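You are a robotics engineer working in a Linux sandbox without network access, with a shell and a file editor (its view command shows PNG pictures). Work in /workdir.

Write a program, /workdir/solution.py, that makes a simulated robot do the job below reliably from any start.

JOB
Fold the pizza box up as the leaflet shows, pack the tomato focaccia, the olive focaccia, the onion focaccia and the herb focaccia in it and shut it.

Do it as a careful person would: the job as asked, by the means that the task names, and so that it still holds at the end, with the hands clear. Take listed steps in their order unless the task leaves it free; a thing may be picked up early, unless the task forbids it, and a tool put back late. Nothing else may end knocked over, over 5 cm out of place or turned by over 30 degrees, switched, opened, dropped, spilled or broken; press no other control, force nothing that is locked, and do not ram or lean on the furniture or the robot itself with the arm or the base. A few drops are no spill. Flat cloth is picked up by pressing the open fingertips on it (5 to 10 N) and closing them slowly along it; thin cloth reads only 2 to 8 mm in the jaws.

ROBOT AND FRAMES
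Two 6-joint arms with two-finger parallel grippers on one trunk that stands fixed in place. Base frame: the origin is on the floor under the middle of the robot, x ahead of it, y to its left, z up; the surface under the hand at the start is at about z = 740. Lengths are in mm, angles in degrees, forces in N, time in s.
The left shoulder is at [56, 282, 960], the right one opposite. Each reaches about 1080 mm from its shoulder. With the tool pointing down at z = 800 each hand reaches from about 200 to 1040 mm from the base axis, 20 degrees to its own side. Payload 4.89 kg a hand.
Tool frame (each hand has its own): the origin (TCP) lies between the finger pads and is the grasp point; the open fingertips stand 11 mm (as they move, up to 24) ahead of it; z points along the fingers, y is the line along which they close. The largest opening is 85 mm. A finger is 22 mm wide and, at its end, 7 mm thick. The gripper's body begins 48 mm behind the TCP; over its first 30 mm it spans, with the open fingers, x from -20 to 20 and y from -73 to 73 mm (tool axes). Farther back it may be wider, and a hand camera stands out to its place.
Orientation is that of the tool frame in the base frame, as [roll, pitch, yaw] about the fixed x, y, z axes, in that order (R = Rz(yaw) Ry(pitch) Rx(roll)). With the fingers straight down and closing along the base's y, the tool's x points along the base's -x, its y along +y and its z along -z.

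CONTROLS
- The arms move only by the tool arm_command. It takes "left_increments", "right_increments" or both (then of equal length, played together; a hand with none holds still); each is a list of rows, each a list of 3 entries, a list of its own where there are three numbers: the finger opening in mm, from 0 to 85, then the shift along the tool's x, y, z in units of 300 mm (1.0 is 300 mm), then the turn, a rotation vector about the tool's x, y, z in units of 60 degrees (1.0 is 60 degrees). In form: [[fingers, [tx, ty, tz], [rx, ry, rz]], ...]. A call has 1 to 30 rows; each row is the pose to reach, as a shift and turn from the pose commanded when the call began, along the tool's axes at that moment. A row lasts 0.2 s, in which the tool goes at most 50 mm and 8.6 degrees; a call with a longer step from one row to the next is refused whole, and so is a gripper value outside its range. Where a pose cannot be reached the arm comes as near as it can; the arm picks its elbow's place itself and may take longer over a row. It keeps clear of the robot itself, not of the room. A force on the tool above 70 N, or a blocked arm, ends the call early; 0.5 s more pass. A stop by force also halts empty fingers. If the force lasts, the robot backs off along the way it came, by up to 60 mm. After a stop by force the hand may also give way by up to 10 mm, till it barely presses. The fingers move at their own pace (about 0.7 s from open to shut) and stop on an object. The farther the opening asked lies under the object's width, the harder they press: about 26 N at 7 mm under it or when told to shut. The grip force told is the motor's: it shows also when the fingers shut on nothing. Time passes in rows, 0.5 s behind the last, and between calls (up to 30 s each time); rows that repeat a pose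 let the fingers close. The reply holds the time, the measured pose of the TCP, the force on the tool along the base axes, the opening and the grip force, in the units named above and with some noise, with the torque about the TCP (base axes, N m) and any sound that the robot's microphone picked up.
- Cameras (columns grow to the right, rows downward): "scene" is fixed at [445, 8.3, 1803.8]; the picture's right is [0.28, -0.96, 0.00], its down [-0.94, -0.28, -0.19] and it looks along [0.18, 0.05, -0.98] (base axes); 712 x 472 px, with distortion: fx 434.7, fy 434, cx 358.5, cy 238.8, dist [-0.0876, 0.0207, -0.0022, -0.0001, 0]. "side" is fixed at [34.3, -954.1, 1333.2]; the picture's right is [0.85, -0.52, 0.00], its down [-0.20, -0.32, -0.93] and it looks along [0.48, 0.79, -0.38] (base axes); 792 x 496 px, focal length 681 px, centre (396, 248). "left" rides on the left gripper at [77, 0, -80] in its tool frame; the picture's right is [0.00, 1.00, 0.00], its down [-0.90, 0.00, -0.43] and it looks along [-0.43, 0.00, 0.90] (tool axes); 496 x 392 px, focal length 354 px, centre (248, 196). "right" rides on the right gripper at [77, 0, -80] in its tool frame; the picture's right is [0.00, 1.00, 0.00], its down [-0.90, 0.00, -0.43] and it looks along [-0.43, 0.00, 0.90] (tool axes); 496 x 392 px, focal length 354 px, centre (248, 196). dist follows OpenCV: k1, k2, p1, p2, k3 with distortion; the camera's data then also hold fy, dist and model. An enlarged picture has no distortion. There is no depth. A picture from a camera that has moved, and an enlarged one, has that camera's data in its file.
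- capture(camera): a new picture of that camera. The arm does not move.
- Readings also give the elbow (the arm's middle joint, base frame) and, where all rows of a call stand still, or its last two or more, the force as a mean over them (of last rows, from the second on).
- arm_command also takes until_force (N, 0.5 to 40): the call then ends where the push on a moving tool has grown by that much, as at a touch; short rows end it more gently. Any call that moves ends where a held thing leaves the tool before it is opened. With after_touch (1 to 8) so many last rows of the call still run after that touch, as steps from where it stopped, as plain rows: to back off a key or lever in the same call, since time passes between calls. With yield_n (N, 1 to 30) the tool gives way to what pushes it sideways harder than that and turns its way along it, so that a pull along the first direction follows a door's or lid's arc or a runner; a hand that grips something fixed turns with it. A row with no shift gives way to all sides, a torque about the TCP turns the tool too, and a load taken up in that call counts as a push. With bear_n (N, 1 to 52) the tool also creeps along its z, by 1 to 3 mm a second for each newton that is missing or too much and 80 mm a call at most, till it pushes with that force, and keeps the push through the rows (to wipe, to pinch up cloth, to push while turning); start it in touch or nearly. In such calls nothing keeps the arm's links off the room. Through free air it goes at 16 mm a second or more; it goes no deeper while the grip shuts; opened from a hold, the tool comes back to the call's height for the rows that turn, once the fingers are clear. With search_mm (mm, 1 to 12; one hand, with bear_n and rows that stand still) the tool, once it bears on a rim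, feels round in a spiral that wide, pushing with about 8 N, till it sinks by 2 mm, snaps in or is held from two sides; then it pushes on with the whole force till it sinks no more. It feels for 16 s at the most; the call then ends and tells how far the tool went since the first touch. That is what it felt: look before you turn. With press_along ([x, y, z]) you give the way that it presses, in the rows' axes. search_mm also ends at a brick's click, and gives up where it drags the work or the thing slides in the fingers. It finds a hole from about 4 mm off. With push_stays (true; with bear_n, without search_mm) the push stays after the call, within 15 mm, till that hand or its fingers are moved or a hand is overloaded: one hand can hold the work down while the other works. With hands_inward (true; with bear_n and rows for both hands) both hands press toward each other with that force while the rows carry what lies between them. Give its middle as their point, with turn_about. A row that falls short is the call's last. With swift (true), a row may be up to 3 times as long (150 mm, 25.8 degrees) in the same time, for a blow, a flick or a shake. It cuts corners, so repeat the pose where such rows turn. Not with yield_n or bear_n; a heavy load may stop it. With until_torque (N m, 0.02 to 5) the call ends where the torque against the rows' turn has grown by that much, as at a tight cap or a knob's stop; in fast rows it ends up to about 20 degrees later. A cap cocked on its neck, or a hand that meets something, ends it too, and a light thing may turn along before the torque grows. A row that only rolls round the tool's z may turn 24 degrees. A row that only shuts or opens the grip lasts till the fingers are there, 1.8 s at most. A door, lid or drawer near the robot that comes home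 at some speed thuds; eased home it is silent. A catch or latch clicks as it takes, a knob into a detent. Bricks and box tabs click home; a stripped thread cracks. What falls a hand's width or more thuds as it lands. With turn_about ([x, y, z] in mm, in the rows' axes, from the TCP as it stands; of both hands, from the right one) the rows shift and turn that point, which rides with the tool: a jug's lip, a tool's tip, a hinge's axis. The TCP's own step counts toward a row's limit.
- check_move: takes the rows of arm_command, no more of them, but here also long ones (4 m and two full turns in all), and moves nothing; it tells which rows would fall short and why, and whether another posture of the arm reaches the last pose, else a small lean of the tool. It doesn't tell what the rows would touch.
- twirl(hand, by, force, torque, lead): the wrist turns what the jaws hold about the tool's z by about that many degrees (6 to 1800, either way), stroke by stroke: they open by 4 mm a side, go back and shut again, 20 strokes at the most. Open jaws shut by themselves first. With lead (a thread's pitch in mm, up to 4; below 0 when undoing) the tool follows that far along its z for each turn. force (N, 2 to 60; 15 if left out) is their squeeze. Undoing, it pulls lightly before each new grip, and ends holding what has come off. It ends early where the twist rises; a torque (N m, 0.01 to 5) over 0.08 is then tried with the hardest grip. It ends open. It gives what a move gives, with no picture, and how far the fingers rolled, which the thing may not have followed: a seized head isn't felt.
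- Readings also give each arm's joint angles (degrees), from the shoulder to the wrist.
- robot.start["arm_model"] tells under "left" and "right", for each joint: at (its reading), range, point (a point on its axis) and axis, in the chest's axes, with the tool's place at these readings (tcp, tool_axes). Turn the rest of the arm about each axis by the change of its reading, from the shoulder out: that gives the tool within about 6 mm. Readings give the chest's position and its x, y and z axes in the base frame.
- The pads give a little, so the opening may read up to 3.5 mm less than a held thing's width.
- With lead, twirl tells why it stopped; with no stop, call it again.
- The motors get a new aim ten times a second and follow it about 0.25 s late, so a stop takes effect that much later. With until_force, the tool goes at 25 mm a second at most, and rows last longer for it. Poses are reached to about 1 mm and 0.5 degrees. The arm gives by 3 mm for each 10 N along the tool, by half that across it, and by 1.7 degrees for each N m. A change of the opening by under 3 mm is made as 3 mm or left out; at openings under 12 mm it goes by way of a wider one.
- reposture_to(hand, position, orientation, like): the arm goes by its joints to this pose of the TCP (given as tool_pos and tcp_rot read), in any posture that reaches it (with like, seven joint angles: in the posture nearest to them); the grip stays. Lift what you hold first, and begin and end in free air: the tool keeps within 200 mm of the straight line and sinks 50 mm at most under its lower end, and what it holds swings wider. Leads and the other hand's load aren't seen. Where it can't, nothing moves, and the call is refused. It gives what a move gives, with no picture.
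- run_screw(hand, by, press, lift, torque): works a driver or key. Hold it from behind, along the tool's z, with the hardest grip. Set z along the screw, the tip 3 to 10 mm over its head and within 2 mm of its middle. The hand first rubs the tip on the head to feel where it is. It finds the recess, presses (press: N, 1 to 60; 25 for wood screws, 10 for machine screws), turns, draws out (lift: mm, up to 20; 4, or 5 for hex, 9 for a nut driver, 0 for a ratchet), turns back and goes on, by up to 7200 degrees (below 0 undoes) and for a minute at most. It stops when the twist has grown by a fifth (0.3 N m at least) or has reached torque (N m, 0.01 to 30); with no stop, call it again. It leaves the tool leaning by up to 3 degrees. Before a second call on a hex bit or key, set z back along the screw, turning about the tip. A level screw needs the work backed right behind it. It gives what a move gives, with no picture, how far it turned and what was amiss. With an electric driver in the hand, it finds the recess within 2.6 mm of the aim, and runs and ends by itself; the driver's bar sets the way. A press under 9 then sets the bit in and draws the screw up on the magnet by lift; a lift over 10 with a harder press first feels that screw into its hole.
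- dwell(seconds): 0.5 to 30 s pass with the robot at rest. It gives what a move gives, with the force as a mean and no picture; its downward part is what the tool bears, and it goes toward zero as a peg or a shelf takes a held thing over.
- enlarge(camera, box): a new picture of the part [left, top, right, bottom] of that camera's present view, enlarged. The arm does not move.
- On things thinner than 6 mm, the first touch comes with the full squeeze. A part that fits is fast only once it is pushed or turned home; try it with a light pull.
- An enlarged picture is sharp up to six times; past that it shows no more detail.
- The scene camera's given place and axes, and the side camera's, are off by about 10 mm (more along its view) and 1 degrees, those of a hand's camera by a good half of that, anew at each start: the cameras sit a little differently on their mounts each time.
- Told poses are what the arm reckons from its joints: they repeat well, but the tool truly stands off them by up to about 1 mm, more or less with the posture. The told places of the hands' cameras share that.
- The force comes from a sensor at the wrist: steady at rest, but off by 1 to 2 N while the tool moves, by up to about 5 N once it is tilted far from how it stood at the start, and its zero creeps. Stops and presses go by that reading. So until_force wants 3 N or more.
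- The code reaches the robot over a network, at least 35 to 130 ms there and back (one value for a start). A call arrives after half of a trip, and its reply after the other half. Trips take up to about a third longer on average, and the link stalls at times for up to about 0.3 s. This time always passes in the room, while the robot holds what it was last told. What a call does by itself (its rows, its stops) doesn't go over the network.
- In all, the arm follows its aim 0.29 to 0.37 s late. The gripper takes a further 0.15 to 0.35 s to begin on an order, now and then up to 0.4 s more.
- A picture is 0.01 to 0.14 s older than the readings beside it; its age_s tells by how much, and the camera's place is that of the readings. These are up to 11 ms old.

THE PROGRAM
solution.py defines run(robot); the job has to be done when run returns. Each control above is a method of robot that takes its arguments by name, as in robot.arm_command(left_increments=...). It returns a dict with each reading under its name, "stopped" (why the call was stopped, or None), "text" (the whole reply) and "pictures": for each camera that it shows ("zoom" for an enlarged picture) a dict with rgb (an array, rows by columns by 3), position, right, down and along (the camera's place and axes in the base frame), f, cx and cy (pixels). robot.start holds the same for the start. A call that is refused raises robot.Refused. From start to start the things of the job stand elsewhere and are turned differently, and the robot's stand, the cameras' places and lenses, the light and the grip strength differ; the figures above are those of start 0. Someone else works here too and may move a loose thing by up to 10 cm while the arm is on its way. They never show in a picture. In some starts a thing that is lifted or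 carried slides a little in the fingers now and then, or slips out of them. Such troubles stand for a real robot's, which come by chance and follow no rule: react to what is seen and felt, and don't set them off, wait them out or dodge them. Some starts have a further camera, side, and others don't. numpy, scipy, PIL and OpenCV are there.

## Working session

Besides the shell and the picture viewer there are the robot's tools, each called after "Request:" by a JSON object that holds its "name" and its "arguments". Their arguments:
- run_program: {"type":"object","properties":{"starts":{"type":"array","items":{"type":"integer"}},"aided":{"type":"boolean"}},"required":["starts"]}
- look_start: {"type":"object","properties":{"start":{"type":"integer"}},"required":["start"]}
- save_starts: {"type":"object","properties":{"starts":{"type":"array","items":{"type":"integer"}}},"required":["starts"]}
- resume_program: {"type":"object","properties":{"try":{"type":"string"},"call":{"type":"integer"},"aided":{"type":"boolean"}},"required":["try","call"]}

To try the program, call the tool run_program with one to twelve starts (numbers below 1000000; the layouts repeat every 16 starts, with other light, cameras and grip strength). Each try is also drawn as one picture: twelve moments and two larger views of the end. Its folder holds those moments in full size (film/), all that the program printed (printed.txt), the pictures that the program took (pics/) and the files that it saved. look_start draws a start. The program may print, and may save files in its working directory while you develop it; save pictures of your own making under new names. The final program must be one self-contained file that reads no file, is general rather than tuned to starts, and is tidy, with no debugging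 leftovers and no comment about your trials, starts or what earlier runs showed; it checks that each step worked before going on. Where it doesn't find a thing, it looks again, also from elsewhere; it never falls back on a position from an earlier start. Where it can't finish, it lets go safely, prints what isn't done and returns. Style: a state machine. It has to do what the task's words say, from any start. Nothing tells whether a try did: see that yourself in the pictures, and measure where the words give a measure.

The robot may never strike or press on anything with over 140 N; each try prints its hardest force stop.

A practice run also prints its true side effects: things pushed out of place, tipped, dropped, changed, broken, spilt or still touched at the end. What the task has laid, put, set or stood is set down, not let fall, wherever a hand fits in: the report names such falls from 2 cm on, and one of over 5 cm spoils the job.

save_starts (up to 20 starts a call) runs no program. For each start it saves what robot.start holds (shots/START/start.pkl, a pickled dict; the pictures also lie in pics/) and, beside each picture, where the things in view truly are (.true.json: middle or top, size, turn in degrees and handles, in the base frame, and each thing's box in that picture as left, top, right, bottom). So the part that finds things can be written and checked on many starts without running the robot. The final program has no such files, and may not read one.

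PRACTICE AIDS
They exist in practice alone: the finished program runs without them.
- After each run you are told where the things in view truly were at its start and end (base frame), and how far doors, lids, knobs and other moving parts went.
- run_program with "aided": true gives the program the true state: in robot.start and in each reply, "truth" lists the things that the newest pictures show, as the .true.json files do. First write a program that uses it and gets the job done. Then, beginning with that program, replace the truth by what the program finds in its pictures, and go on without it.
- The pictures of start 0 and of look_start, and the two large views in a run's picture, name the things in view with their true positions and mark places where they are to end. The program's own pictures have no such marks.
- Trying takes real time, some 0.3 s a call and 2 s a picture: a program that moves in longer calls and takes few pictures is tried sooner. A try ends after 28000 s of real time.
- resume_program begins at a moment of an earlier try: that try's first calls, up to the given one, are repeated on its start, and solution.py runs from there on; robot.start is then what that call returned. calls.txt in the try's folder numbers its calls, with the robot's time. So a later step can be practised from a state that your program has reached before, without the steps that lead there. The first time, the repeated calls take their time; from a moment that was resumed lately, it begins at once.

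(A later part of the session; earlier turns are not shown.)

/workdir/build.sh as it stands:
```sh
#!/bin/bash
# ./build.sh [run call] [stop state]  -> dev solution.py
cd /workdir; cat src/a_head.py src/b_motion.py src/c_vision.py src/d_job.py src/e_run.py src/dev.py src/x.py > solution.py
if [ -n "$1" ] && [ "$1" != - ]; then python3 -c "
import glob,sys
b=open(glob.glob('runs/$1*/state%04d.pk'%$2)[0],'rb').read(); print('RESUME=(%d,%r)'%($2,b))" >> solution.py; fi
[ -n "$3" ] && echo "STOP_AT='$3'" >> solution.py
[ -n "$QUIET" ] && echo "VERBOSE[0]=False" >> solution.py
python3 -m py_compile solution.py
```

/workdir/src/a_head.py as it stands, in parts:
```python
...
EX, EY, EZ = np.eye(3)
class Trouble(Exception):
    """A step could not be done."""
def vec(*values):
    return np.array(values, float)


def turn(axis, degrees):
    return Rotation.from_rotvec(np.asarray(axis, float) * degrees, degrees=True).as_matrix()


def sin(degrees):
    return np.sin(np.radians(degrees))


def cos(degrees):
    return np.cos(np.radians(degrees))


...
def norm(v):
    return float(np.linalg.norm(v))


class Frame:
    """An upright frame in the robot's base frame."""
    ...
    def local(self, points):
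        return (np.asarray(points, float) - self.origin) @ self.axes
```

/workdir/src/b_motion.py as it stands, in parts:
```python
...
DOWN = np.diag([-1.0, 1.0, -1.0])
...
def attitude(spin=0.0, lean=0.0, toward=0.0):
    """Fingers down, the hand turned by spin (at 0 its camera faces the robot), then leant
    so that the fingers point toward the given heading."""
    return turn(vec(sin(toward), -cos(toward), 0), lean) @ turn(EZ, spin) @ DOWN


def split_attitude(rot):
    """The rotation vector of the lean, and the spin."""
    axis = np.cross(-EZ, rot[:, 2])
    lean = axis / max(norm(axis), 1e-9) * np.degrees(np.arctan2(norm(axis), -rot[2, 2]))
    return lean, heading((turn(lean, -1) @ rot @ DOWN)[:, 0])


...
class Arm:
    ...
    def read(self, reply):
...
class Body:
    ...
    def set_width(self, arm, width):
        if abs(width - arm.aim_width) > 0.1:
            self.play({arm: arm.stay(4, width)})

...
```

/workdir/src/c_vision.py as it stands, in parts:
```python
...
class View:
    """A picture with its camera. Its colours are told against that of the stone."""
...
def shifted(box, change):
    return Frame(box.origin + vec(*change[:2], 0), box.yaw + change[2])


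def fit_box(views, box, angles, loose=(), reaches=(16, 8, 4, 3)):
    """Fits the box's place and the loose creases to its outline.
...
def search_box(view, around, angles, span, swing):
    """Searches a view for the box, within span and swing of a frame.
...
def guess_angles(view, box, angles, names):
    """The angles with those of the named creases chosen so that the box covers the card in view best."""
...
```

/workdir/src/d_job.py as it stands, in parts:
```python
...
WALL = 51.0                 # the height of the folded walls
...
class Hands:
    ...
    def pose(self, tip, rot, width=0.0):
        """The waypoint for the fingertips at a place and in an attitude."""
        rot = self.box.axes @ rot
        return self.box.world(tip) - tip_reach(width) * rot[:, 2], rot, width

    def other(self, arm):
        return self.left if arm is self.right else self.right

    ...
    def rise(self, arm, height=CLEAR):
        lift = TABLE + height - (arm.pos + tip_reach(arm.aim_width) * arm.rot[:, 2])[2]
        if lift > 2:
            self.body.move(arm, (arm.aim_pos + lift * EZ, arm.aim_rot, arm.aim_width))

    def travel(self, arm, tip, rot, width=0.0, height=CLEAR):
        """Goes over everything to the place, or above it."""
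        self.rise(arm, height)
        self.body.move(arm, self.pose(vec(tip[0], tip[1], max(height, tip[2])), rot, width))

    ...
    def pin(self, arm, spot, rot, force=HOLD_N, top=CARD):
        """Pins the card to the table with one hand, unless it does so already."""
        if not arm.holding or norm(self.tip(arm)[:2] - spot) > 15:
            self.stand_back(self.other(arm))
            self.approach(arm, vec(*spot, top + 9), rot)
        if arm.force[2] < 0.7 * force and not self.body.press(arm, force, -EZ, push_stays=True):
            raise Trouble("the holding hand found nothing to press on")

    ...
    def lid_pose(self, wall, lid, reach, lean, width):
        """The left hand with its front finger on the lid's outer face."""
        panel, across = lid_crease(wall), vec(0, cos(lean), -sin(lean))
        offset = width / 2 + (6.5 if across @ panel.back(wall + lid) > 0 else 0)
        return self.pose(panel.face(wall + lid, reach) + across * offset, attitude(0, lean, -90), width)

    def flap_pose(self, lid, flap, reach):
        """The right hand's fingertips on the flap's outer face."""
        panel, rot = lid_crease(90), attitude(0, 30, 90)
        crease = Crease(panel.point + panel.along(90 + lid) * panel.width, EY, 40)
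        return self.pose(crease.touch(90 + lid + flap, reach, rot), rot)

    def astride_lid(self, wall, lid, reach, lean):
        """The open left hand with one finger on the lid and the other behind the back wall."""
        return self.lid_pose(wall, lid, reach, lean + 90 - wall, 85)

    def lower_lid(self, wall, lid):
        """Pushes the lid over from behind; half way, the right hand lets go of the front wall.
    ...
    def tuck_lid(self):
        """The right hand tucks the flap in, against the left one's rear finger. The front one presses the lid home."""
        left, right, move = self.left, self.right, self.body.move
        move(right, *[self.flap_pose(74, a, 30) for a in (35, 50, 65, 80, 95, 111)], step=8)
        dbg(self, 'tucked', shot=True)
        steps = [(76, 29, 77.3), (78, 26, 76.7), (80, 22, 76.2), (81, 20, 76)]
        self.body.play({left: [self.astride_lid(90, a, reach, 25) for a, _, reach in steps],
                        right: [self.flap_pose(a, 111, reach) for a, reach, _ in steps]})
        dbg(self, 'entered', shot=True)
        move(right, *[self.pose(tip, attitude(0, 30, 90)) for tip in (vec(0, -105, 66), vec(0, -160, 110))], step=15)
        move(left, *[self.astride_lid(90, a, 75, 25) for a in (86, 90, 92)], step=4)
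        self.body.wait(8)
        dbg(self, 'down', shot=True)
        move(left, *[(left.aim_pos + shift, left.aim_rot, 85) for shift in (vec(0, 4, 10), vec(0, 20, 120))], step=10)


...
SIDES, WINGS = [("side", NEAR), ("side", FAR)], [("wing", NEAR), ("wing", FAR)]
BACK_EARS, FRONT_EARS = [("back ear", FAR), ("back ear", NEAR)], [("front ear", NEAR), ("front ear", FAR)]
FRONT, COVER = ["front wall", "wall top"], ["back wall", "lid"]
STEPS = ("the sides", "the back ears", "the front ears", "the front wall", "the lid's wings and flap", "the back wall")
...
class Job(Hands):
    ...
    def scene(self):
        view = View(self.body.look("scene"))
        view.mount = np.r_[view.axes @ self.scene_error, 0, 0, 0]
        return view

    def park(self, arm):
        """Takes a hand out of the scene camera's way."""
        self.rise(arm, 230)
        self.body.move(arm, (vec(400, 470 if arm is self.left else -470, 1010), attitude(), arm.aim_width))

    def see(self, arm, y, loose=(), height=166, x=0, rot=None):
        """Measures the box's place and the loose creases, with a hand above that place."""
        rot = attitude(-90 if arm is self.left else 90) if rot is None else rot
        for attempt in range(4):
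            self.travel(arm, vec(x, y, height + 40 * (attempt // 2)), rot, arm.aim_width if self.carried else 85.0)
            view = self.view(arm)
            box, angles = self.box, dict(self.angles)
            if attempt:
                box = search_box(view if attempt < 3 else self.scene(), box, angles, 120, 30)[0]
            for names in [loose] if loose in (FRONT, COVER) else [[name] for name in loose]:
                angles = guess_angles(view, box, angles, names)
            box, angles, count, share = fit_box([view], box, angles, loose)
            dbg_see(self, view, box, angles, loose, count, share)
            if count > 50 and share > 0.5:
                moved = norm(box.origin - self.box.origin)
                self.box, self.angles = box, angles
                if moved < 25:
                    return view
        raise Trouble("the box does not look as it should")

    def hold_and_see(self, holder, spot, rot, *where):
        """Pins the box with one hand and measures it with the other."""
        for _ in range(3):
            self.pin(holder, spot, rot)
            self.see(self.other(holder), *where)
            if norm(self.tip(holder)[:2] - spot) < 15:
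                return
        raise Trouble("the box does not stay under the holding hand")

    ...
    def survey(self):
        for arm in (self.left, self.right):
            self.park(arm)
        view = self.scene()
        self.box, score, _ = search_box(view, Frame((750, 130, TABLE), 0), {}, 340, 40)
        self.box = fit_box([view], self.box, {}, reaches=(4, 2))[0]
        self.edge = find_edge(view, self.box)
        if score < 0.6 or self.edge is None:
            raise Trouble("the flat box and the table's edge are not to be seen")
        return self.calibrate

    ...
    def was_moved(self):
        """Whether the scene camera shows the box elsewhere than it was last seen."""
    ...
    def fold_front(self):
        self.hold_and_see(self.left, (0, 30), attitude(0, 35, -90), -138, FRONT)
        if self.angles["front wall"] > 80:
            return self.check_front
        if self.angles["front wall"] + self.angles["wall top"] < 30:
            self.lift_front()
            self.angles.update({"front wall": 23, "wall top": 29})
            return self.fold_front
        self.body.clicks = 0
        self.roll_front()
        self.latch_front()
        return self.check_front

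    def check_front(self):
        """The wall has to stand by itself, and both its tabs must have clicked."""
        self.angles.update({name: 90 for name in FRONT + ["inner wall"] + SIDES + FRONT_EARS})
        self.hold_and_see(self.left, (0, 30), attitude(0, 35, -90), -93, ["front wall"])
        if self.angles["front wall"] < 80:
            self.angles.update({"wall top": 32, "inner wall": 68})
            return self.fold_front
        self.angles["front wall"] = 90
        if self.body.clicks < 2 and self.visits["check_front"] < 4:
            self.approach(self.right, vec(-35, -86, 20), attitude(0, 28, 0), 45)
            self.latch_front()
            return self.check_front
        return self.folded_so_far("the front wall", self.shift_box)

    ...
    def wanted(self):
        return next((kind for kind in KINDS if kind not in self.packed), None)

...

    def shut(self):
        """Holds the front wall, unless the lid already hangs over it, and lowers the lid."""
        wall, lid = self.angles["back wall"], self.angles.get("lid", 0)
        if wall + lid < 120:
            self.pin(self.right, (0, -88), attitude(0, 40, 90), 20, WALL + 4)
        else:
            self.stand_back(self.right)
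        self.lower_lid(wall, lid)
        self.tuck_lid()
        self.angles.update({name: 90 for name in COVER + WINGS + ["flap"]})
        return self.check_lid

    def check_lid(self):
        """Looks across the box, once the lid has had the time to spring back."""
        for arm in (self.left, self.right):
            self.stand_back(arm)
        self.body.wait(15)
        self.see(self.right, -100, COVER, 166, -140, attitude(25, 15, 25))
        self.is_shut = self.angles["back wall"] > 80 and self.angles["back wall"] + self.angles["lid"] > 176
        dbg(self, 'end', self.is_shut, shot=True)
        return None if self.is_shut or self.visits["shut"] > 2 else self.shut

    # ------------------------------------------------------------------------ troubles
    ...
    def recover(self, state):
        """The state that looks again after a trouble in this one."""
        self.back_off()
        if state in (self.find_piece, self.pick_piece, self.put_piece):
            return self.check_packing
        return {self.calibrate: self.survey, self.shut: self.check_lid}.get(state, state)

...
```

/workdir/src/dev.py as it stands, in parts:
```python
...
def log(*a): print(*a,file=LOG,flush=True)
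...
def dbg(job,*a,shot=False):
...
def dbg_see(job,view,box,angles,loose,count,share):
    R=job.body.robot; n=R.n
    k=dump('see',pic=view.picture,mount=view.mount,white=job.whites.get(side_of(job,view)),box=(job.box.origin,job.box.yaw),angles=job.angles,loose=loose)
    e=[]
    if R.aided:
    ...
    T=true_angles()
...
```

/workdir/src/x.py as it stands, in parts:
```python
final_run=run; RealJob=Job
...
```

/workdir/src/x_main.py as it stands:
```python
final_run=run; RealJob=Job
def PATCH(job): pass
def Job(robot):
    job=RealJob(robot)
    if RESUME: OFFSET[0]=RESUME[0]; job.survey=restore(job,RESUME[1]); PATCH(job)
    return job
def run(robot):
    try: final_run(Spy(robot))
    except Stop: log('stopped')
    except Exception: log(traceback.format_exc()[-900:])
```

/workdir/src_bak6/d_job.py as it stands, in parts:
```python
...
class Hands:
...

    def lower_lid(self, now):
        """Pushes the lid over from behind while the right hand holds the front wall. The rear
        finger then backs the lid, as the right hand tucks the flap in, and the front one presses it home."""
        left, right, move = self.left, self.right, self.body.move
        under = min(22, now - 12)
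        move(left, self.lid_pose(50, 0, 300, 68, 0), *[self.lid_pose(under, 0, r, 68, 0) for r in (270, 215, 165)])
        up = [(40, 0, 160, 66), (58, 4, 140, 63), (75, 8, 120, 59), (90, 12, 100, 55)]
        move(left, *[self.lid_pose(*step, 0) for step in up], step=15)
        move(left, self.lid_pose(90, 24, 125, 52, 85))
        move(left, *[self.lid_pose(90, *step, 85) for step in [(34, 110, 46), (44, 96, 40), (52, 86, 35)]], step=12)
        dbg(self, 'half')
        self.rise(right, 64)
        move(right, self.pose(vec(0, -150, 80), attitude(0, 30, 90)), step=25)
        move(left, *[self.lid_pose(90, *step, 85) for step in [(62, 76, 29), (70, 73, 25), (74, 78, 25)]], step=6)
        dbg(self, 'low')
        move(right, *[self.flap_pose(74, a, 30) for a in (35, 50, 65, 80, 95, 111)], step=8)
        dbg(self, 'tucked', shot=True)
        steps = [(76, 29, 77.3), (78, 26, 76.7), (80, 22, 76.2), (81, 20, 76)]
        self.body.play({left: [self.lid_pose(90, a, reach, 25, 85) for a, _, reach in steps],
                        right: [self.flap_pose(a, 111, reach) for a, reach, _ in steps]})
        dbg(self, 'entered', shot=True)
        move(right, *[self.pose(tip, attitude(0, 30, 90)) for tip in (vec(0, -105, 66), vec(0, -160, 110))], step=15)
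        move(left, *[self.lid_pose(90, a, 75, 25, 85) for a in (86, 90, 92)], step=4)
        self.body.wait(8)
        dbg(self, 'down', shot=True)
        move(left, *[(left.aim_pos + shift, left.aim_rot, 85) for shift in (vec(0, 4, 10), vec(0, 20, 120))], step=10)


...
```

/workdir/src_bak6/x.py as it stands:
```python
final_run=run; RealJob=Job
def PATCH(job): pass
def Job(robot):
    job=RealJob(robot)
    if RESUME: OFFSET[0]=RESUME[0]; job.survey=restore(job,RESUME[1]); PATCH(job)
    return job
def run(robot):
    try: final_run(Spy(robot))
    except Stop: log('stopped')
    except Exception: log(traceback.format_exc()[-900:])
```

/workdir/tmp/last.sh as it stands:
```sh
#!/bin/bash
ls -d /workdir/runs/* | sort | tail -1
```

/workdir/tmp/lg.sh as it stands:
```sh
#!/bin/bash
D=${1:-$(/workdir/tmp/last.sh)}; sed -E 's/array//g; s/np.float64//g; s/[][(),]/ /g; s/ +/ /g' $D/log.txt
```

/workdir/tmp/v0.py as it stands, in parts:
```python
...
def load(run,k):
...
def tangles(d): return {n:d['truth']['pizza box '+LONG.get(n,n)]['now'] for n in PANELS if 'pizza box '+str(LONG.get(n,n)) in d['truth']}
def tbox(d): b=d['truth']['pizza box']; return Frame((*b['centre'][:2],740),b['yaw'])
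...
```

```bash
cd /workdir && ls runs/055_start28/pics | grep -E 'scene' | tr '\n' ' '; echo; ls runs/055_start28/pics | grep png | wc -l; grep -n capture runs/055_start28/calls.txt | wc -l; cat runs/055_start28/pics/001_scene.json | cut -c1-400; ls runs/055_start28/film | head -20
```

```text
000_scene.json 000_scene.png 003_scene.json 003_scene.png 022_scene.json 022_scene.png 026_scene.json 026_scene.png 031_scene.json 031_scene.png 039_scene.json 039_scene.png 059_scene.json 059_scene.png 258_scene.json 258_scene.png 342_scene.json 342_scene.png 
61
57
00_0s.png
01_31s.png
02_61s.png
03_108s.png
04_158s.png
05_225s.png
06_317s.png
07_439s.png
08_550s.png
09_674s.png
10_791s.png
11_880s.pngcat: runs/055_start28/pics/001_scene.json: No such file or directory
```

```bash
cd /workdir && cat > tmp/pert2.py <<'EOF'
exec(open('/workdir/tmp/v0.py').read())
import multiprocessing as mp,re
def one(f):
    d0=f.split('/pics')[0]; p=json.load(open(f[:-4]+'.json')); p['rgb']=np.array(Image.open(f).convert('RGB'))
    for k in('position','right','down','along'): p[k]=np.array(p[k],float)
    v=View(p); best=None
    for g in sorted(glob.glob(d0+'/*_see.pkl'))[:36]:
        d=pickle.load(open(g,'rb')); b,sc,_=search_box(v,tbox(d),d['angles'],0,0)
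        if best is None or sc>best[1]: best=b,sc,d['angles'],g[-10:-8]
    b0,sc,ang,k=best; b0=fit_box([v],b0,ang,reaches=(4,2))[0]; r=np.random.default_rng(1); E=[]
    for i in range(4):
        t=r.uniform(0,360); b=shifted(b0,(100*cos(t),100*sin(t),r.uniform(-15,15)))
        b1,s1,_=search_box(v,b,ang,140,30); b2=fit_box([v],b1,ang,reaches=(4,2))[0]; E.append((round(norm(b1.origin-b0.origin)),round(norm(b2.origin-b0.origin)),round(b2.yaw-b0.yaw)))
    return f[18:],k,round(sc,2),E
if __name__=='__main__':
    F=[f for d in glob.glob('/workdir/runs/055*')[:5] for f in sorted(glob.glob(d+'/pics/*scene.png'))[-3:]]
    for r in mp.Pool(2).map(one,F): print(*r)
EOF
time OMP_NUM_THREADS=1 python3 tmp/pert2.py
```

```text
start30/pics/223_scene.png 15 0.83 [(5, 0, 0), (7, 0, 0), (5, 0, 0), (5, 0, 0)]
start30/pics/232_scene.png 48 0.57 [(4, 0, 0), (2, 0, 0), (2, 0, 0), (3, 0, 0)]
start30/pics/317_scene.png 19 0.86 [(5, 0, 0), (3, 0, 0), (5, 0, 0), (5, 0, 0)]
start18/pics/227_scene.png 15 0.85 [(5, 0, 0), (3, 0, 0), (5, 0, 0), (5, 0, 0)]
start18/pics/236_scene.png 47 0.48 [(8, 0, 0), (10, 0, 0), (10, 0, 0), (7, 0, 0)]
start18/pics/321_scene.png 19 0.83 [(4, 0, 0), (6, 0, 0), (2, 0, 0), (3, 0, 0)]
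start27/pics/227_scene.png 16 0.77 [(9, 0, 0), (9, 0, 0), (8, 0, 0), (10, 0, 0)]
start27/pics/234_scene.png 49 0.75 [(12, 0, 0), (11, 2, 0), (12, 22, 0), (13, 23, 0)]
start27/pics/320_scene.png 20 0.89 [(6, 0, 0), (9, 0, 0), (9, 0, 0), (8, 0, 0)]
start28/pics/059_scene.png 03 0.67 [(1, 0, 0), (3, 0, 0), (2, 0, 0), (4, 0, 0)]
start28/pics/258_scene.png 48 0.82 [(9, 0, 0), (7, 0, 0), (9, 0, 0), (8, 0, 0)]
start28/pics/342_scene.png 16 0.81 [(9, 0, 0), (7, 0, 0), (9, 0, 0), (8, 0, 0)]
start24/pics/072_scene.png 04 0.65 [(5, 0, 0), (3, 0, 0), (5, 0, 0), (4, 0, 0)]
start24/pics/267_scene.png 19 0.49 [(81, 76, 0), (83, 77, 0), (81, 75, 0), (4, 0, 0)]
start24/pics/356_scene.png 22 0.81 [(4, 0, 0), (17, 1, 0), (20, 19, 0), (8, 0, 0)]
real	0m12.849s
user	0m22.906s
sys	0m0.407s
```

```bash
cd /workdir && python3 - <<'EOF'
p='src/d_job.py'; s=open(p).read()
def rep(a,b):
    global s
    assert s.count(a)==1,(s.count(a),a)
    s=s.replace(a,b)
i=s.index("    def astride_lid("); j=s.index("        move(right, *[self.flap_pose(74")
s=s[:i]+'''    def lower_lid(self, now):
        """Pushes the lid over from behind, while the right hand holds the front wall."""
        left, move = self.left, self.body.move
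        under = min(22, now - 12)
        move(left, self.lid_pose(50, 0, 300, 68, 0), *[self.lid_pose(under, 0, r, 68, 0) for r in (270, 215, 165)])
        up = [(40, 0, 160, 66), (58, 4, 140, 63), (75, 8, 120, 59), (90, 12, 100, 55)]
        move(left, *[self.lid_pose(*step, 0) for step in up], step=15)
        move(left, self.lid_pose(90, 24, 125, 52, 85))
        move(left, *[self.lid_pose(90, *step, 85) for step in [(34, 110, 46), (44, 96, 40), (52, 86, 35)]], step=12)
        dbg(self, 'half')
        self.rise(self.right, 64)

    def tuck_flap(self):
        """The left hand's rear finger backs the lid while the right hand tucks the flap in.
        Its front finger then presses the lid home."""
        left, right, move = self.left, self.right, self.body.move
        move(right, self.pose(vec(0, -150, 80), attitude(0, 30, 90)), step=25)
        move(left, *[self.lid_pose(90, *step, 85) for step in [(62, 76, 29), (70, 73, 25), (74, 78, 25)]], step=6)
        dbg(self, 'low')
'''+s[j:]
rep("[self.astride_lid(90, a, reach, 25) for a, _, reach in steps]","[self.lid_pose(90, a, reach, 25, 85) for a, _, reach in steps]")
rep("[self.astride_lid(90, a, 75, 25) for a in (86, 90, 92)]","[self.lid_pose(90, a, 75, 25, 85) for a in (86, 90, 92)]")
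rep('''        move(left, *[(left.aim_pos + shift, left.aim_rot, 85) for shift in (vec(0, 4, 10), vec(0, 20, 120))], step=10)
''','''
    def leave_lid(self):
        arm = self.left
        self.body.move(arm, *[(arm.aim_pos + shift, arm.aim_rot, 85) for shift in (vec(0, 4, 10), vec(0, 20, 120))], step=10)
''')
i=s.index("    def shut(self):"); j=s.index("    def check_lid(self):")
s=s[:i]+'''    def shut(self):
        self.pin(self.right, (0, -88), attitude(0, 40, 90), 20, WALL + 4)
        self.lower_lid(self.angles["back wall"])
        return self.tuck

    def tuck(self):
        """Lets go of the lid only after a look whether its flap has gone inside."""
        self.tuck_flap()
        self.angles.update({name: 90 for name in COVER + WINGS + ["flap"]})
        self.travel(self.right, vec(0, -60, 166), attitude(90), 85.0)
        flap = guess_angles(self.view(self.right), self.box, self.angles, ["flap"])["flap"]
        dbg(self, 'flap', flap)
        if flap < 50 and self.visits["tuck"] < 3:
            return self.tuck
        self.leave_lid()
        return self.check_lid

'''+s[j:]
rep('''        return None if self.is_shut or self.visits["shut"] > 2 else self.shut
''','''        return self.shut if self.angles["lid"] < 30 else None
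''')
rep("{self.calibrate: self.survey, self.shut: self.check_lid}","{self.calibrate: self.survey, self.shut: self.check_lid, self.tuck: self.check_lid}")
# looking
i=s.index("        for attempt in range(4):\n            self.travel(arm, vec(x, y"); j=s.index('        raise Trouble("the box does not look as it should")')
s=s[:i]+'''        for attempt in range(5):
            self.travel(arm, vec(x, y, height + 40 * (attempt > 2)), rot, arm.aim_width if self.carried else 85.0)
            view, angles = self.view(arm), self.angles
            box = search_box(view, self.box, angles, 40, 10)[0] if attempt in (1, 3) else self.box
            for names in [loose] if loose in (FRONT, COVER) else [[name] for name in loose]:
                angles = guess_angles(view, box, angles, names)
            box, angles, count, share = fit_box([view], box, angles, loose)
            dbg_see(self, view, box, angles, loose, count, share)
            if count > 50 and share > 0.65:
                moved = norm(box.origin - self.box.origin)
                self.box, self.angles = box, angles
                if moved < 25:
                    return view
            elif attempt == 1:
                self.park_both()
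                self.was_moved()
'''+s[j:]
rep('''    def see(self, arm,''','''    def park_both(self):
        for arm in (self.left, self.right):
            self.park(arm)

    def see(self, arm,''')
rep('''        for arm in (self.left, self.right):
            self.park(arm)
        view = self.scene()''','''        self.park_both()
        view = self.scene()''')
rep('''        for arm in (self.left, self.right):
            self.park(arm)

    def undone''','''        self.park_both()

    def undone''')
rep('FRONT, COVER = ["front wall", "wall top"], ','FRONT, COVER = ["front wall", "wall top", "inner wall"], ')
rep('if self.angles["front wall"] + self.angles["wall top"] < 30:','if sum(self.angles[name] for name in FRONT) < 30:')
rep('self.angles.update({"front wall": 23, "wall top": 29})','self.angles.update(zip(FRONT, (23, 29, 0)))')
rep('''        self.angles.update({name: 90 for name in FRONT + ["inner wall"] + SIDES + FRONT_EARS})
        self.hold_and_see(self.left, (0, 30), attitude(0, 35, -90), -93, ["front wall"])
        if self.angles["front wall"] < 80:
            self.angles.update({"wall top": 32, "inner wall": 68})
            return self.fold_front
        self.angles["front wall"] = 90
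''','''        self.angles.update({name: 90 for name in FRONT} | {name: 86 for name in SIDES + FRONT_EARS})
        self.hold_and_see(self.left, (0, 30), attitude(0, 35, -90), -93, FRONT)
        if self.angles["front wall"] < 75:
            return self.fold_front
        self.angles.update({name: 90 for name in FRONT + SIDES + FRONT_EARS})
''')
rep('if self.angles["front wall"] > 80:','if self.angles["front wall"] >= 75:')
open(p,'w').write(s)
EOF
cat > tmp/front2.py <<'EOF'
exec(open('/workdir/tmp/v0.py').read())
import multiprocessing as mp,re
FRONT=["front wall","wall top","inner wall"]
def one(a):
    f,st=a; d=pickle.load(open(f,'rb')); v=View(d['pic'],d['mount'],d['white']); b=Frame(*d['box']); ang=dict(d['angles']); t0=time.time()
    if st=='check_front':
        for n in ang:
            if n[0] in('side','front ear'): ang[n]=86
    ang=guess_angles(v,b,ang,FRONT); box,ang,c,sh=fit_box([v],b,ang,FRONT); T=tangles(d)
    return f"{f[18:-8]} {st[:5]} {sh:.2f} {[round(ang[n]) for n in FRONT]} {[round(T.get(n,0)) for n in FRONT]} {(box.origin-tbox(d).origin)[:2]} {time.time()-t0:.0f}s"
if __name__=='__main__':
    J=[]
    for lf in sorted(glob.glob('/workdir/runs/05[045]*/log.txt')):
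        for l in open(lf):
            if l.startswith('=='): st=l.split()[1]
            m=re.match(r' #\d+ see(\d+) ',l)
            if m and st in('fold_front','check_front'): J.append((lf[:-7]+f'{int(m[1]):02d}_see.pkl',st))
    print('\n'.join(mp.Pool(2).map(one,J)))
EOF
OMP_NUM_THREADS=1 python3 tmp/front2.py; python3 --version
```

```text
start1/14 fold_ 0.99 [5, -34, 29] [0, 0, 0] [ 0.5 -0.6] 1s
start1/15 fold_ 0.99 [27, 5, 20] [25, 24, 1] [1.1 0.2] 1s
start1/16 check 0.69 [85, 84, 84] [89, 87, 92] [-2.7 -0.3] 1s
start3/15 fold_ 0.98 [5, -32, 27] [0, 0, 0] [ 1.2 -2.1] 2s
start3/16 fold_ 1.00 [28, 3, 22] [25, 24, 1] [ 0.8 -1.9] 2s
start3/17 check 0.70 [84, 83, 84] [89, 86, 93] [-2.5 -0.7] 1s
start4/13 fold_ 0.98 [3, -34, 34] [0, 0, 0] [0.9 0.3] 1s
start4/14 fold_ 1.00 [3, -20, 56] [0, 21, 17] [0.7 0.2] 1s
start4/15 check 0.37 [281, 84, 84] [89, 87, 92] [ 2.5 -3.4] 1s
start6/14 fold_ 0.93 [5, -30, 25] [0, 0, 0] [ 0.4 -1.1] 1s
start6/15 fold_ 0.94 [26, -1, 29] [24, 26, 3] [ 0.5 -0.8] 2s
start6/16 check 0.69 [85, 85, 84] [89, 87, 92] [ 2.4 -0.8] 2s
start0/14 fold_ 0.91 [5, -36, 31] [0, 0, 0] [ 0.9 -1.5] 1s
start0/15 fold_ 0.89 [25, 9, 19] [24, 26, 2] [ 0.3 -1.7] 1s
start0/16 check 0.63 [89, 82, 84] [89, 87, 92] [-2.5 -1.5] 1s
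start10/14 fold_ 0.99 [5, -35, 31] [0, 0, 0] [ 0.4 -0.7] 2s
start10/15 fold_ 0.99 [25, 6, 26] [22, 30, 1] [ 0.7 -0. ] 1s
start10/16 check 0.68 [87, 82, 84] [89, 88, 92] [ 2.1 -0.4] 2s
start13/15 fold_ 0.98 [4, -36, 32] [0, 0, 0] [ 1.5 -1.1] 1s
start13/16 fold_ 0.98 [25, 12, 20] [23, 30, 1] [ 1.  -1.2] 2s
start13/17 check 0.69 [85, 82, 84] [89, 86, 94] [-2.  -0.5] 1s
start5/13 fold_ 0.98 [5, -28, 24] [0, 0, 0] [ 0.6 -1.1] 1s
start5/14 fold_ 0.99 [25, 10, 19] [23, 28, 1] [-0.5 -0.8] 1s
start5/15 check 0.75 [87, 91, 84] [89, 87, 92] [ 1.6 -0.2] 1s
start7/13 fold_ 0.99 [4, -32, 27] [0, 0, 0] [-0.5  0. ] 1s
start7/14 fold_ 0.99 [26, 6, 22] [24, 27, 1] [-0.4  0. ] 1s
start7/15 check 0.71 [90, 82, 84] [89, 87, 92] [2.  0.3] 2s
start8/14 fold_ 0.96 [4, -38, 34] [0, 0, 0] [ 0.4 -0.7] 1s
start8/15 fold_ 0.93 [28, 5, 20] [25, 24, 1] [-0.2 -0.8] 2s
start8/16 check 0.72 [85, 81, 84] [89, 87, 92] [-3.  -0.4] 1s
start18/13 fold_ 0.98 [5, -30, 24] [0, 0, 0] [0.2 0.1] 1s
start18/14 fold_ 0.99 [28, 4, 21] [25, 25, 1] [0.4 0. ] 1s
start18/15 check 0.71 [84, 83, 84] [89, 87, 92] [-2.3  0.7] 1s
start24/17 fold_ 0.96 [5, -36, 30] [0, 0, 0] [-0.6  0.1] 1s
start24/18 fold_ 0.96 [26, 7, 19] [24, 25, 1] [-0.3 -0.3] 1s
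start24/19 check 0.74 [86, 93, 84] [89, 87, 92] [0.6 0.1] 2s
start25/15 fold_ 0.96 [4, -32, 28] [0, 0, 0] [ 0.4 -1.2] 1s
start25/16 fold_ 0.95 [25, 10, 23] [22, 32, 1] [ 0.4 -0.3] 1s
start25/17 check 0.69 [90, 93, 84] [89, 88, 91] [ 2.2 -0.7] 2s
start27/14 fold_ 0.99 [5, -29, 23] [0, 0, 0] [ 0.1 -0.4] 1s
start27/15 fold_ 0.99 [25, 12, 19] [23, 30, 1] [0.6 0.1] 1s
start27/16 check 0.70 [85, 82, 84] [89, 88, 91] [2.4 0.2] 1s
start28/14 fold_ 0.96 [3, -37, 34] [0, 0, 0] [-0.2 -1.5] 1s
start28/15 fold_ 0.98 [11, 19, 24] [9, 39, 3] [ 0.2 -1. ] 1s
start28/16 check 0.80 [38, 46, 1] [39, 40, 7] [ 0.1 -1.4] 2s
start28/17 fold_ 0.69 [42, 52, -11] [39, 40, 7] [-0.5 -4.1] 1s
start28/18 check 0.70 [84, 96, 84] [89, 88, 91] [ 3.3 -0.4] 1s
start30/13 fold_ 0.99 [5, -31, 26] [0, 0, 0] [ 0.7 -0.7] 1s
start30/14 fold_ 1.00 [27, 1, 24] [25, 24, 1] [ 0.1 -1. ] 1s
start30/15 check 0.69 [85, 82, 84] [89, 86, 93] [-2.6 -0.5] 2s
start31/12 fold_ 0.96 [4, -33, 30] [0, 0, 0] [ 0.3 -1. ] 1s
start31/13 fold_ 0.98 [27, 1, 29] [23, 30, 1] [-0.5 -0.1] 2s
start31/14 check 0.67 [91, 82, 84] [89, 87, 92] [ 2.8 -0.1] 1s
Python 3.13.15
```

```bash
cd /workdir && python3 - <<'EOF'
p='src/d_job.py'; s=open(p).read()
def rep(a,b):
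    global s
    assert s.count(a)==1,(s.count(a),a)
    s=s.replace(a,b)
rep('FRONT, COVER = ["front wall", "wall top", "inner wall"], ','FRONT, COVER = ["front wall", "wall top"], ')
rep('self.angles.update(zip(FRONT, (23, 29, 0)))','self.angles.update({"front wall": 23, "wall top": 29})')
rep('if sum(self.angles[name] for name in FRONT) < 30:','if self.angles["front wall"] + self.angles["wall top"] < 30:')
rep('''        self.angles.update({name: 90 for name in FRONT} | {name: 86 for name in SIDES + FRONT_EARS})
        self.hold_and_see(self.left, (0, 30), attitude(0, 35, -90), -93, FRONT)
        if self.angles["front wall"] < 75:
            return self.fold_front
        self.angles.update({name: 90 for name in FRONT + SIDES + FRONT_EARS})
''','''        self.angles.update({name: 90 for name in FRONT + ["inner wall"] + SIDES + FRONT_EARS})
        self.hold_and_see(self.left, (0, 30), attitude(0, 35, -90), -93, ["front wall"])
        if self.angles["front wall"] < 80:
            self.angles.update({name: 83 for name in SIDES + FRONT_EARS} | {"wall top": 35, "inner wall": 40})
            return self.fold_front
        self.angles["front wall"] = 90
''')
rep('if self.angles["front wall"] >= 75:','if self.angles["front wall"] > 80:')
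rep('''    def see(self, arm, y, loose=(), height=166, x=0, rot=None):
        """Measures the box's place and the loose creases, with a hand above that place."""
''','''    def see(self, arm, y, loose=(), height=166, x=0, rot=None, least=0.65):
        """Measures the box's place and the loose creases, with a hand above that place.
        At least that share of the outline has to agree."""
''')
rep("share > 0.65:","share > least:")
rep('''        """Pins the box with one hand and measures it with the other."""
        for _ in range(3):
            self.pin(holder, spot, rot)
            self.see(self.other(holder), *where)
''','''        """Pins the box with one hand and measures it with the other.
        A box that was held all along can't have gone far, so a poorer fit will do."""
        for _ in range(3):
            least = 0.45 if holder.holding else 0.65
            self.pin(holder, spot, rot)
            self.see(self.other(holder), *where, least=least)
''')
open(p,'w').write(s)
EOF
python3 - <<'EOF'
exec(open('/workdir/tmp/v0.py').read())
F=["front wall","wall top"]
d,v,b=load('055_start28',17); print(tangles(d))
for iw in (7,25,40,68):
    a=dict(d['angles']); a.update({n:83 for n in a if n[0] in('side','front ear')}); a.update({'wall top':35,'inner wall':iw})
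    a=guess_angles(v,b,a,F); box,a,c,sh=fit_box([v],b,a,F); print(iw,c,round(sh,2),[round(a[n]) for n in F],(box.origin-tbox(d).origin)[:2])
EOF
cat src/x_main.py > src/x.py; cat >> src/x.py <<'EOF'
def PATCH(job):
    real=job.flap_pose
    def fake(lid,flap,reach):
        if job.visits['tuck']<2: return job.pose(vec(0,-170,80),attitude(0,30,90))
        return real(lid,flap,reach)
    job.flap_pose=fake
    mv=job.body.move
    def move(arm,*w,**k):
        if job.visits['tuck']<2 and arm is job.right and abs(job.box.local(w[0][0]+24*w[0][1][:,2])[1]+105)<1: w=w[1:]
        return mv(arm,*w,**k)
    job.body.move=move
FOCUS=[vec(0,0,60),150]
EOF
./build.sh 055_start31 376 && echo ok
```

```text
{'back wall': 0.0, 'lid': -0.0, 'flap': 0.0, 'front wall': 38.8, 'wall top': 40.1, 'inner wall': 6.8, ('side', -1): 82.3, ('back ear', -1): 87.1, ('front ear', -1): 84.0, ('wing', -1): 0.0, ('side', 1): 82.3, ('back ear', 1): 87.5, ('front ear', 1): 83.9, ('wing', 1): 0.0}
7 258 0.98 [38, 40] [-0.6 -1.1]
25 256 0.97 [40, 22] [-0.6 -1. ]
40 156 0.84 [38, 132] [-0.6 -1.1]
68 207 0.9 [38, 73] [-0.6 -1.3]
ok
```

Request:
{"name": "resume_program", "arguments": {"try": "055_start31", "call": 376, "aided": true}}

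```text
start 31: the program ran to its end; ended at 829 s after 62 calls; force stops 0; side effects: none; picture: runs/059_start31/film.png
truly, at the start (base frame, mm): pizza box middle [835.0, 98.0, 741.0], turned -2.0 degrees; tomato focaccia middle [944.0, -401.0, 760.0], turned 6.0 degrees; pizza box inside top [835.0, 100.0, 743.0], turned -2.0 degrees; olive focaccia middle [932.0, -322.0, 760.0], turned 0.0 degrees; onion focaccia middle [936.0, -242.0, 760.0], turned 6.0 degrees; herb focaccia middle [925.0, -162.0, 760.0], turned 0.0 degrees; pizza box left back ear middle [723.0, 221.0, 741.0], turned to 0.0 degrees (shut 90.0, open 0.0); pizza box left lid wing middle [736.0, 340.0, 741.0], turned to 0.0 degrees (shut 90.0, open 0.0); pizza box back wall middle [838.0, 219.0, 741.0], turned to -0.0 degrees (shut 90.0, open 0.0); pizza box lid middle [842.0, 334.0, 741.0], turned to 0.0 degrees (shut 90.0, open 0.0); pizza box left side middle [719.0, 101.0, 741.0], turned to 0.0 degrees (shut 90.0, open 0.0); pizza box lid flap middle [845.0, 445.0, 741.0], turned to 0.0 degrees (shut 90.0, open 0.0); pizza box right lid wing middle [948.0, 334.0, 741.0], turned to 0.0 degrees (shut 90.0, open 0.0); pizza box right back ear middle [954.0, 215.0, 741.0], turned to 0.0 degrees (shut 90.0, open 0.0); pizza box right side middle [951.0, 94.0, 741.0], turned to 0.0 degrees (shut 90.0, open 0.0); pizza box left front ear middle [716.0, -21.0, 741.0], turned to -0.0 degrees (shut 90.0, open 0.0)
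truly, at the end (base frame, mm): pizza box middle [753.0, 93.0, 741.0], turned -5.0 degrees; tomato focaccia middle [795.0, 127.0, 753.0], turned -5.0 degrees; pizza box inside top [753.0, 94.0, 743.0], turned -5.0 degrees; olive focaccia middle [718.0, 134.0, 753.0], turned -5.0 degrees; onion focaccia middle [790.0, 61.0, 753.0], turned -4.0 degrees; herb focaccia middle [711.0, 67.0, 753.0], turned -4.0 degrees
truly, parts that move: pizza box left back ear turns from 90 (shut) to 0 (open) degrees: 0 at the start, 0 to 90.1 on the way, 89.4 at the end; pizza box left lid wing turns from 90 (shut) to 0 (open) degrees: 0 at the start, 0 to 90.2 on the way, 90.2 at the end; pizza box back wall turns from 90 (shut) to 0 (open) degrees: -0 at the start, -0 to 90.5 on the way, 87.4 at the end; pizza box lid turns from 90 (shut) to 0 (open) degrees: 0 at the start, -0.8 to 93.4 on the way, 93.4 at the end; pizza box left side turns from 90 (shut) to 0 (open) degrees: 0 at the start, 0 to 89.3 on the way, 89.3 at the end; pizza box lid flap turns from 90 (shut) to 0 (open) degrees: 0 at the start, 0 to 101.4 on the way, 86.3 at the end; pizza box right lid wing turns from 90 (shut) to 0 (open) degrees: 0 at the start, 0 to 91.8 on the way, 91.2 at the end; pizza box right back ear turns from 90 (shut) to 0 (open) degrees: 0 at the start, 0 to 90.1 on the way, 89.4 at the end
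The box is folded, packed and shut.
```

```bash
cd /workdir && tmp/lg.sh | cut -c1-170 | tail -18
```

```text
== shut @376 t=710
 #8 half | WT=87 FL=60 IW=92 FW=90 nS=89 fS=89 LID=50 nW=90 fW=92 nB=90 fB=90 BW=90 | L 0.2 70.3 76.7 F -1.4 1.6 1.7 
== tuck @386 t=737
 #12 low | LID=72 | L 0.5 60.7 54.2 F -0.1 3. 1.1 R -0.1 -150. 80.1 F -0.2 -0. -0.6 
 #14 tucked | | L 0.4 60.9 54.6 F -0. 1.4 1.3 R 0.1 -169.9 79.9 F -0.1 0.4 -0.4 
 #18 entered | LID=79 | L 0.5 60.4 45.5 F -0. 0.5 1.7 R 0.2 -169.9 79.9 F 0.2 0.1 -0.3 
 #23 down | FL=34 LID=87 | L 0.7 59.8 34.7 F -1.9 -0.1 10. R -0. -160.2 110.3 F -0.4 0.2 -0.7 
 #29 flap 8.0 | | L 0.8 59.9 34.7 F -1.7 -0.7 10.3 
== tuck @406 t=762
 #32 low | FL=49 LID=75 BW=88 | L -0.4 60.4 55.6 F 0.2 1.2 0.4 R 0.4 -150. 80.3 F -0.1 0.4 -0.4 
 #34 tucked | FL=101 LID=79 BW=86 | L -0.7 61.8 55. F -0.6 3.9 -0.6 R 0.4 -84.6 66.4 F -0.4 -4.2 0.6 
 #37 entered | FL=97 LID=82 | L 0.3 61.6 48.1 F -0.4 3.7 6.4 R 0.4 -87.2 54.7 F -0.1 -3.3 -1.4 
 #42 down | FL=91 LID=93 | L -0.1 60.1 31.4 F -1. 0.4 2.3 R -0. -159.8 109.7 F -0.1 0.1 -0.5 
 #48 flap 88.0 | FL=86 | L -0. 60.3 31.2 F -0.3 0.9 1.5 
== check_lid @426 t=796
 #56 see0 262 0.97 moved 0.2 1.7 0.0 err -0.3 0.3 0.5 BW=86 87 LID=98 93 | nF=90
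 #56 end True | |
```

```bash
cd /workdir && sed -i 's/{"wall top": 35, "inner wall": 40}/{"wall top": 35, "inner wall": 30}/' src/d_job.py; cat src/x_main.py > src/x.py; cat >> src/x.py <<'EOF'
def PATCH(job):
    real=job.carry; done=set()
    def carry(pos,rot,step,**k):
        kind=job.wanted(); arm=job.right
        if step==30 and kind not in done:
            done.add(kind); a,b=job.box.local(arm.aim_pos),job.box.local(pos)
            f={'tomato':0.02,'olive':0.45,'onion':(-90-a[1])/(b[1]-a[1]),'herb':1.0}[kind]
            lean0,s0=split_attitude(arm.aim_rot); lean1,s1=split_attitude(rot)
            r=turn(lean0+f*(lean1-lean0),1)@turn(EZ,s0+f*(s1-s0))@DOWN
            w=arm.aim_width; job.body.move(arm,(arm.aim_pos+f*(pos-arm.aim_pos),r,w)); job.body.set_width(arm,62); job.body.set_width(arm,w)
            dbg(job,'dropped',kind,shot=True); return False
        return real(pos,rot,step,**k)
    job.carry=carry
FOCUS=[vec(60,-170,20),200]
EOF
grep -m1 '== check_packing' runs/055_start31/log.txt; ./build.sh 055_start31 $(grep -m1 '== check_packing' runs/055_start31/log.txt | sed 's/.*@//; s/ .*//') shut && echo ok
```

```text
== check_packing @258 t=546
ok
```

Request:
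{"name": "resume_program", "arguments": {"try": "055_start31", "call": 258, "aided": true}}

```text
start 31: the program ran to its end; ended at 875 s after 269 calls; force stops 0; side effects: none; picture: runs/060_start31/film.png
truly, at the start (base frame, mm): pizza box middle [835.0, 98.0, 741.0], turned -2.0 degrees; tomato focaccia middle [944.0, -401.0, 760.0], turned 6.0 degrees; pizza box inside top [835.0, 100.0, 743.0], turned -2.0 degrees; olive focaccia middle [932.0, -322.0, 760.0], turned 0.0 degrees; onion focaccia middle [936.0, -242.0, 760.0], turned 6.0 degrees; herb focaccia middle [925.0, -162.0, 760.0], turned 0.0 degrees; pizza box left back ear middle [723.0, 221.0, 741.0], turned to 0.0 degrees (shut 90.0, open 0.0); pizza box left lid wing middle [736.0, 340.0, 741.0], turned to 0.0 degrees (shut 90.0, open 0.0); pizza box back wall middle [838.0, 219.0, 741.0], turned to -0.0 degrees (shut 90.0, open 0.0); pizza box lid middle [842.0, 334.0, 741.0], turned to 0.0 degrees (shut 90.0, open 0.0); pizza box left side middle [719.0, 101.0, 741.0], turned to 0.0 degrees (shut 90.0, open 0.0); pizza box lid flap middle [845.0, 445.0, 741.0], turned to 0.0 degrees (shut 90.0, open 0.0); pizza box right lid wing middle [948.0, 334.0, 741.0], turned to 0.0 degrees (shut 90.0, open 0.0); pizza box right back ear middle [954.0, 215.0, 741.0], turned to 0.0 degrees (shut 90.0, open 0.0); pizza box right side middle [951.0, 94.0, 741.0], turned to 0.0 degrees (shut 90.0, open 0.0); pizza box left front ear middle [716.0, -21.0, 741.0], turned to -0.0 degrees (shut 90.0, open 0.0)
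truly, at the end (base frame, mm): pizza box middle [753.0, 91.0, 741.0], turned -5.0 degrees; tomato focaccia middle [794.0, 125.0, 753.0], turned -5.0 degrees; pizza box inside top [753.0, 93.0, 743.0], turned -5.0 degrees; olive focaccia middle [719.0, 132.0, 753.0], turned -5.0 degrees; onion focaccia middle [774.0, 67.0, 764.0], turned 97.0 degrees; herb focaccia middle [925.0, -162.0, 760.0], turned 0.0 degrees; pizza box left lid wing middle [683.0, 300.0, 839.0], turned to 90.2 degrees (shut 90.0, open 0.0); pizza box lid flap middle [776.0, 374.0, 894.0], turned to 60.2 degrees (shut 90.0, open 0.0); pizza box lid middle [770.0, 301.0, 822.0], turned to -0.8 degrees (shut 90.0, open 0.0)
truly, parts that move: pizza box left back ear turns from 90 (shut) to 0 (open) degrees: 0 at the start, -6.8 to 148 on the way, 87.5 at the end; pizza box left lid wing turns from 90 (shut) to 0 (open) degrees: 0 at the start, 0 to 154 on the way, 90.2 at the end; pizza box back wall turns from 90 (shut) to 0 (open) degrees: -0 at the start, -0.6 to 90 on the way, 35.8 at the end; pizza box lid turns from 90 (shut) to 0 (open) degrees: 0 at the start, -0.8 to 5.2 on the way, -0.8 at the end; pizza box left side turns from 90 (shut) to 0 (open) degrees: 0 at the start, -0.1 to 137.6 on the way, 89 at the end; pizza box lid flap turns from 90 (shut) to 0 (open) degrees: 0 at the start, 0 to 103.5 on the way, 60.2 at the end; pizza box right lid wing turns from 90 (shut) to 0 (open) degrees: 0 at the start, 0 to 154.4 on the way, 91.8 at the end; pizza box right back ear turns from 90 (shut) to 0 (open) degrees: 0 at the start, -6.6 to 147.8 on the way, 87.5 at the end
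find_piece: the onion focaccia is not to be seen
find_piece: the onion focaccia is not to be seen
find_piece: the onion focaccia is not to be seen
Not done: packing the onion focaccia, packing the herb focaccia, shutting the lid
```

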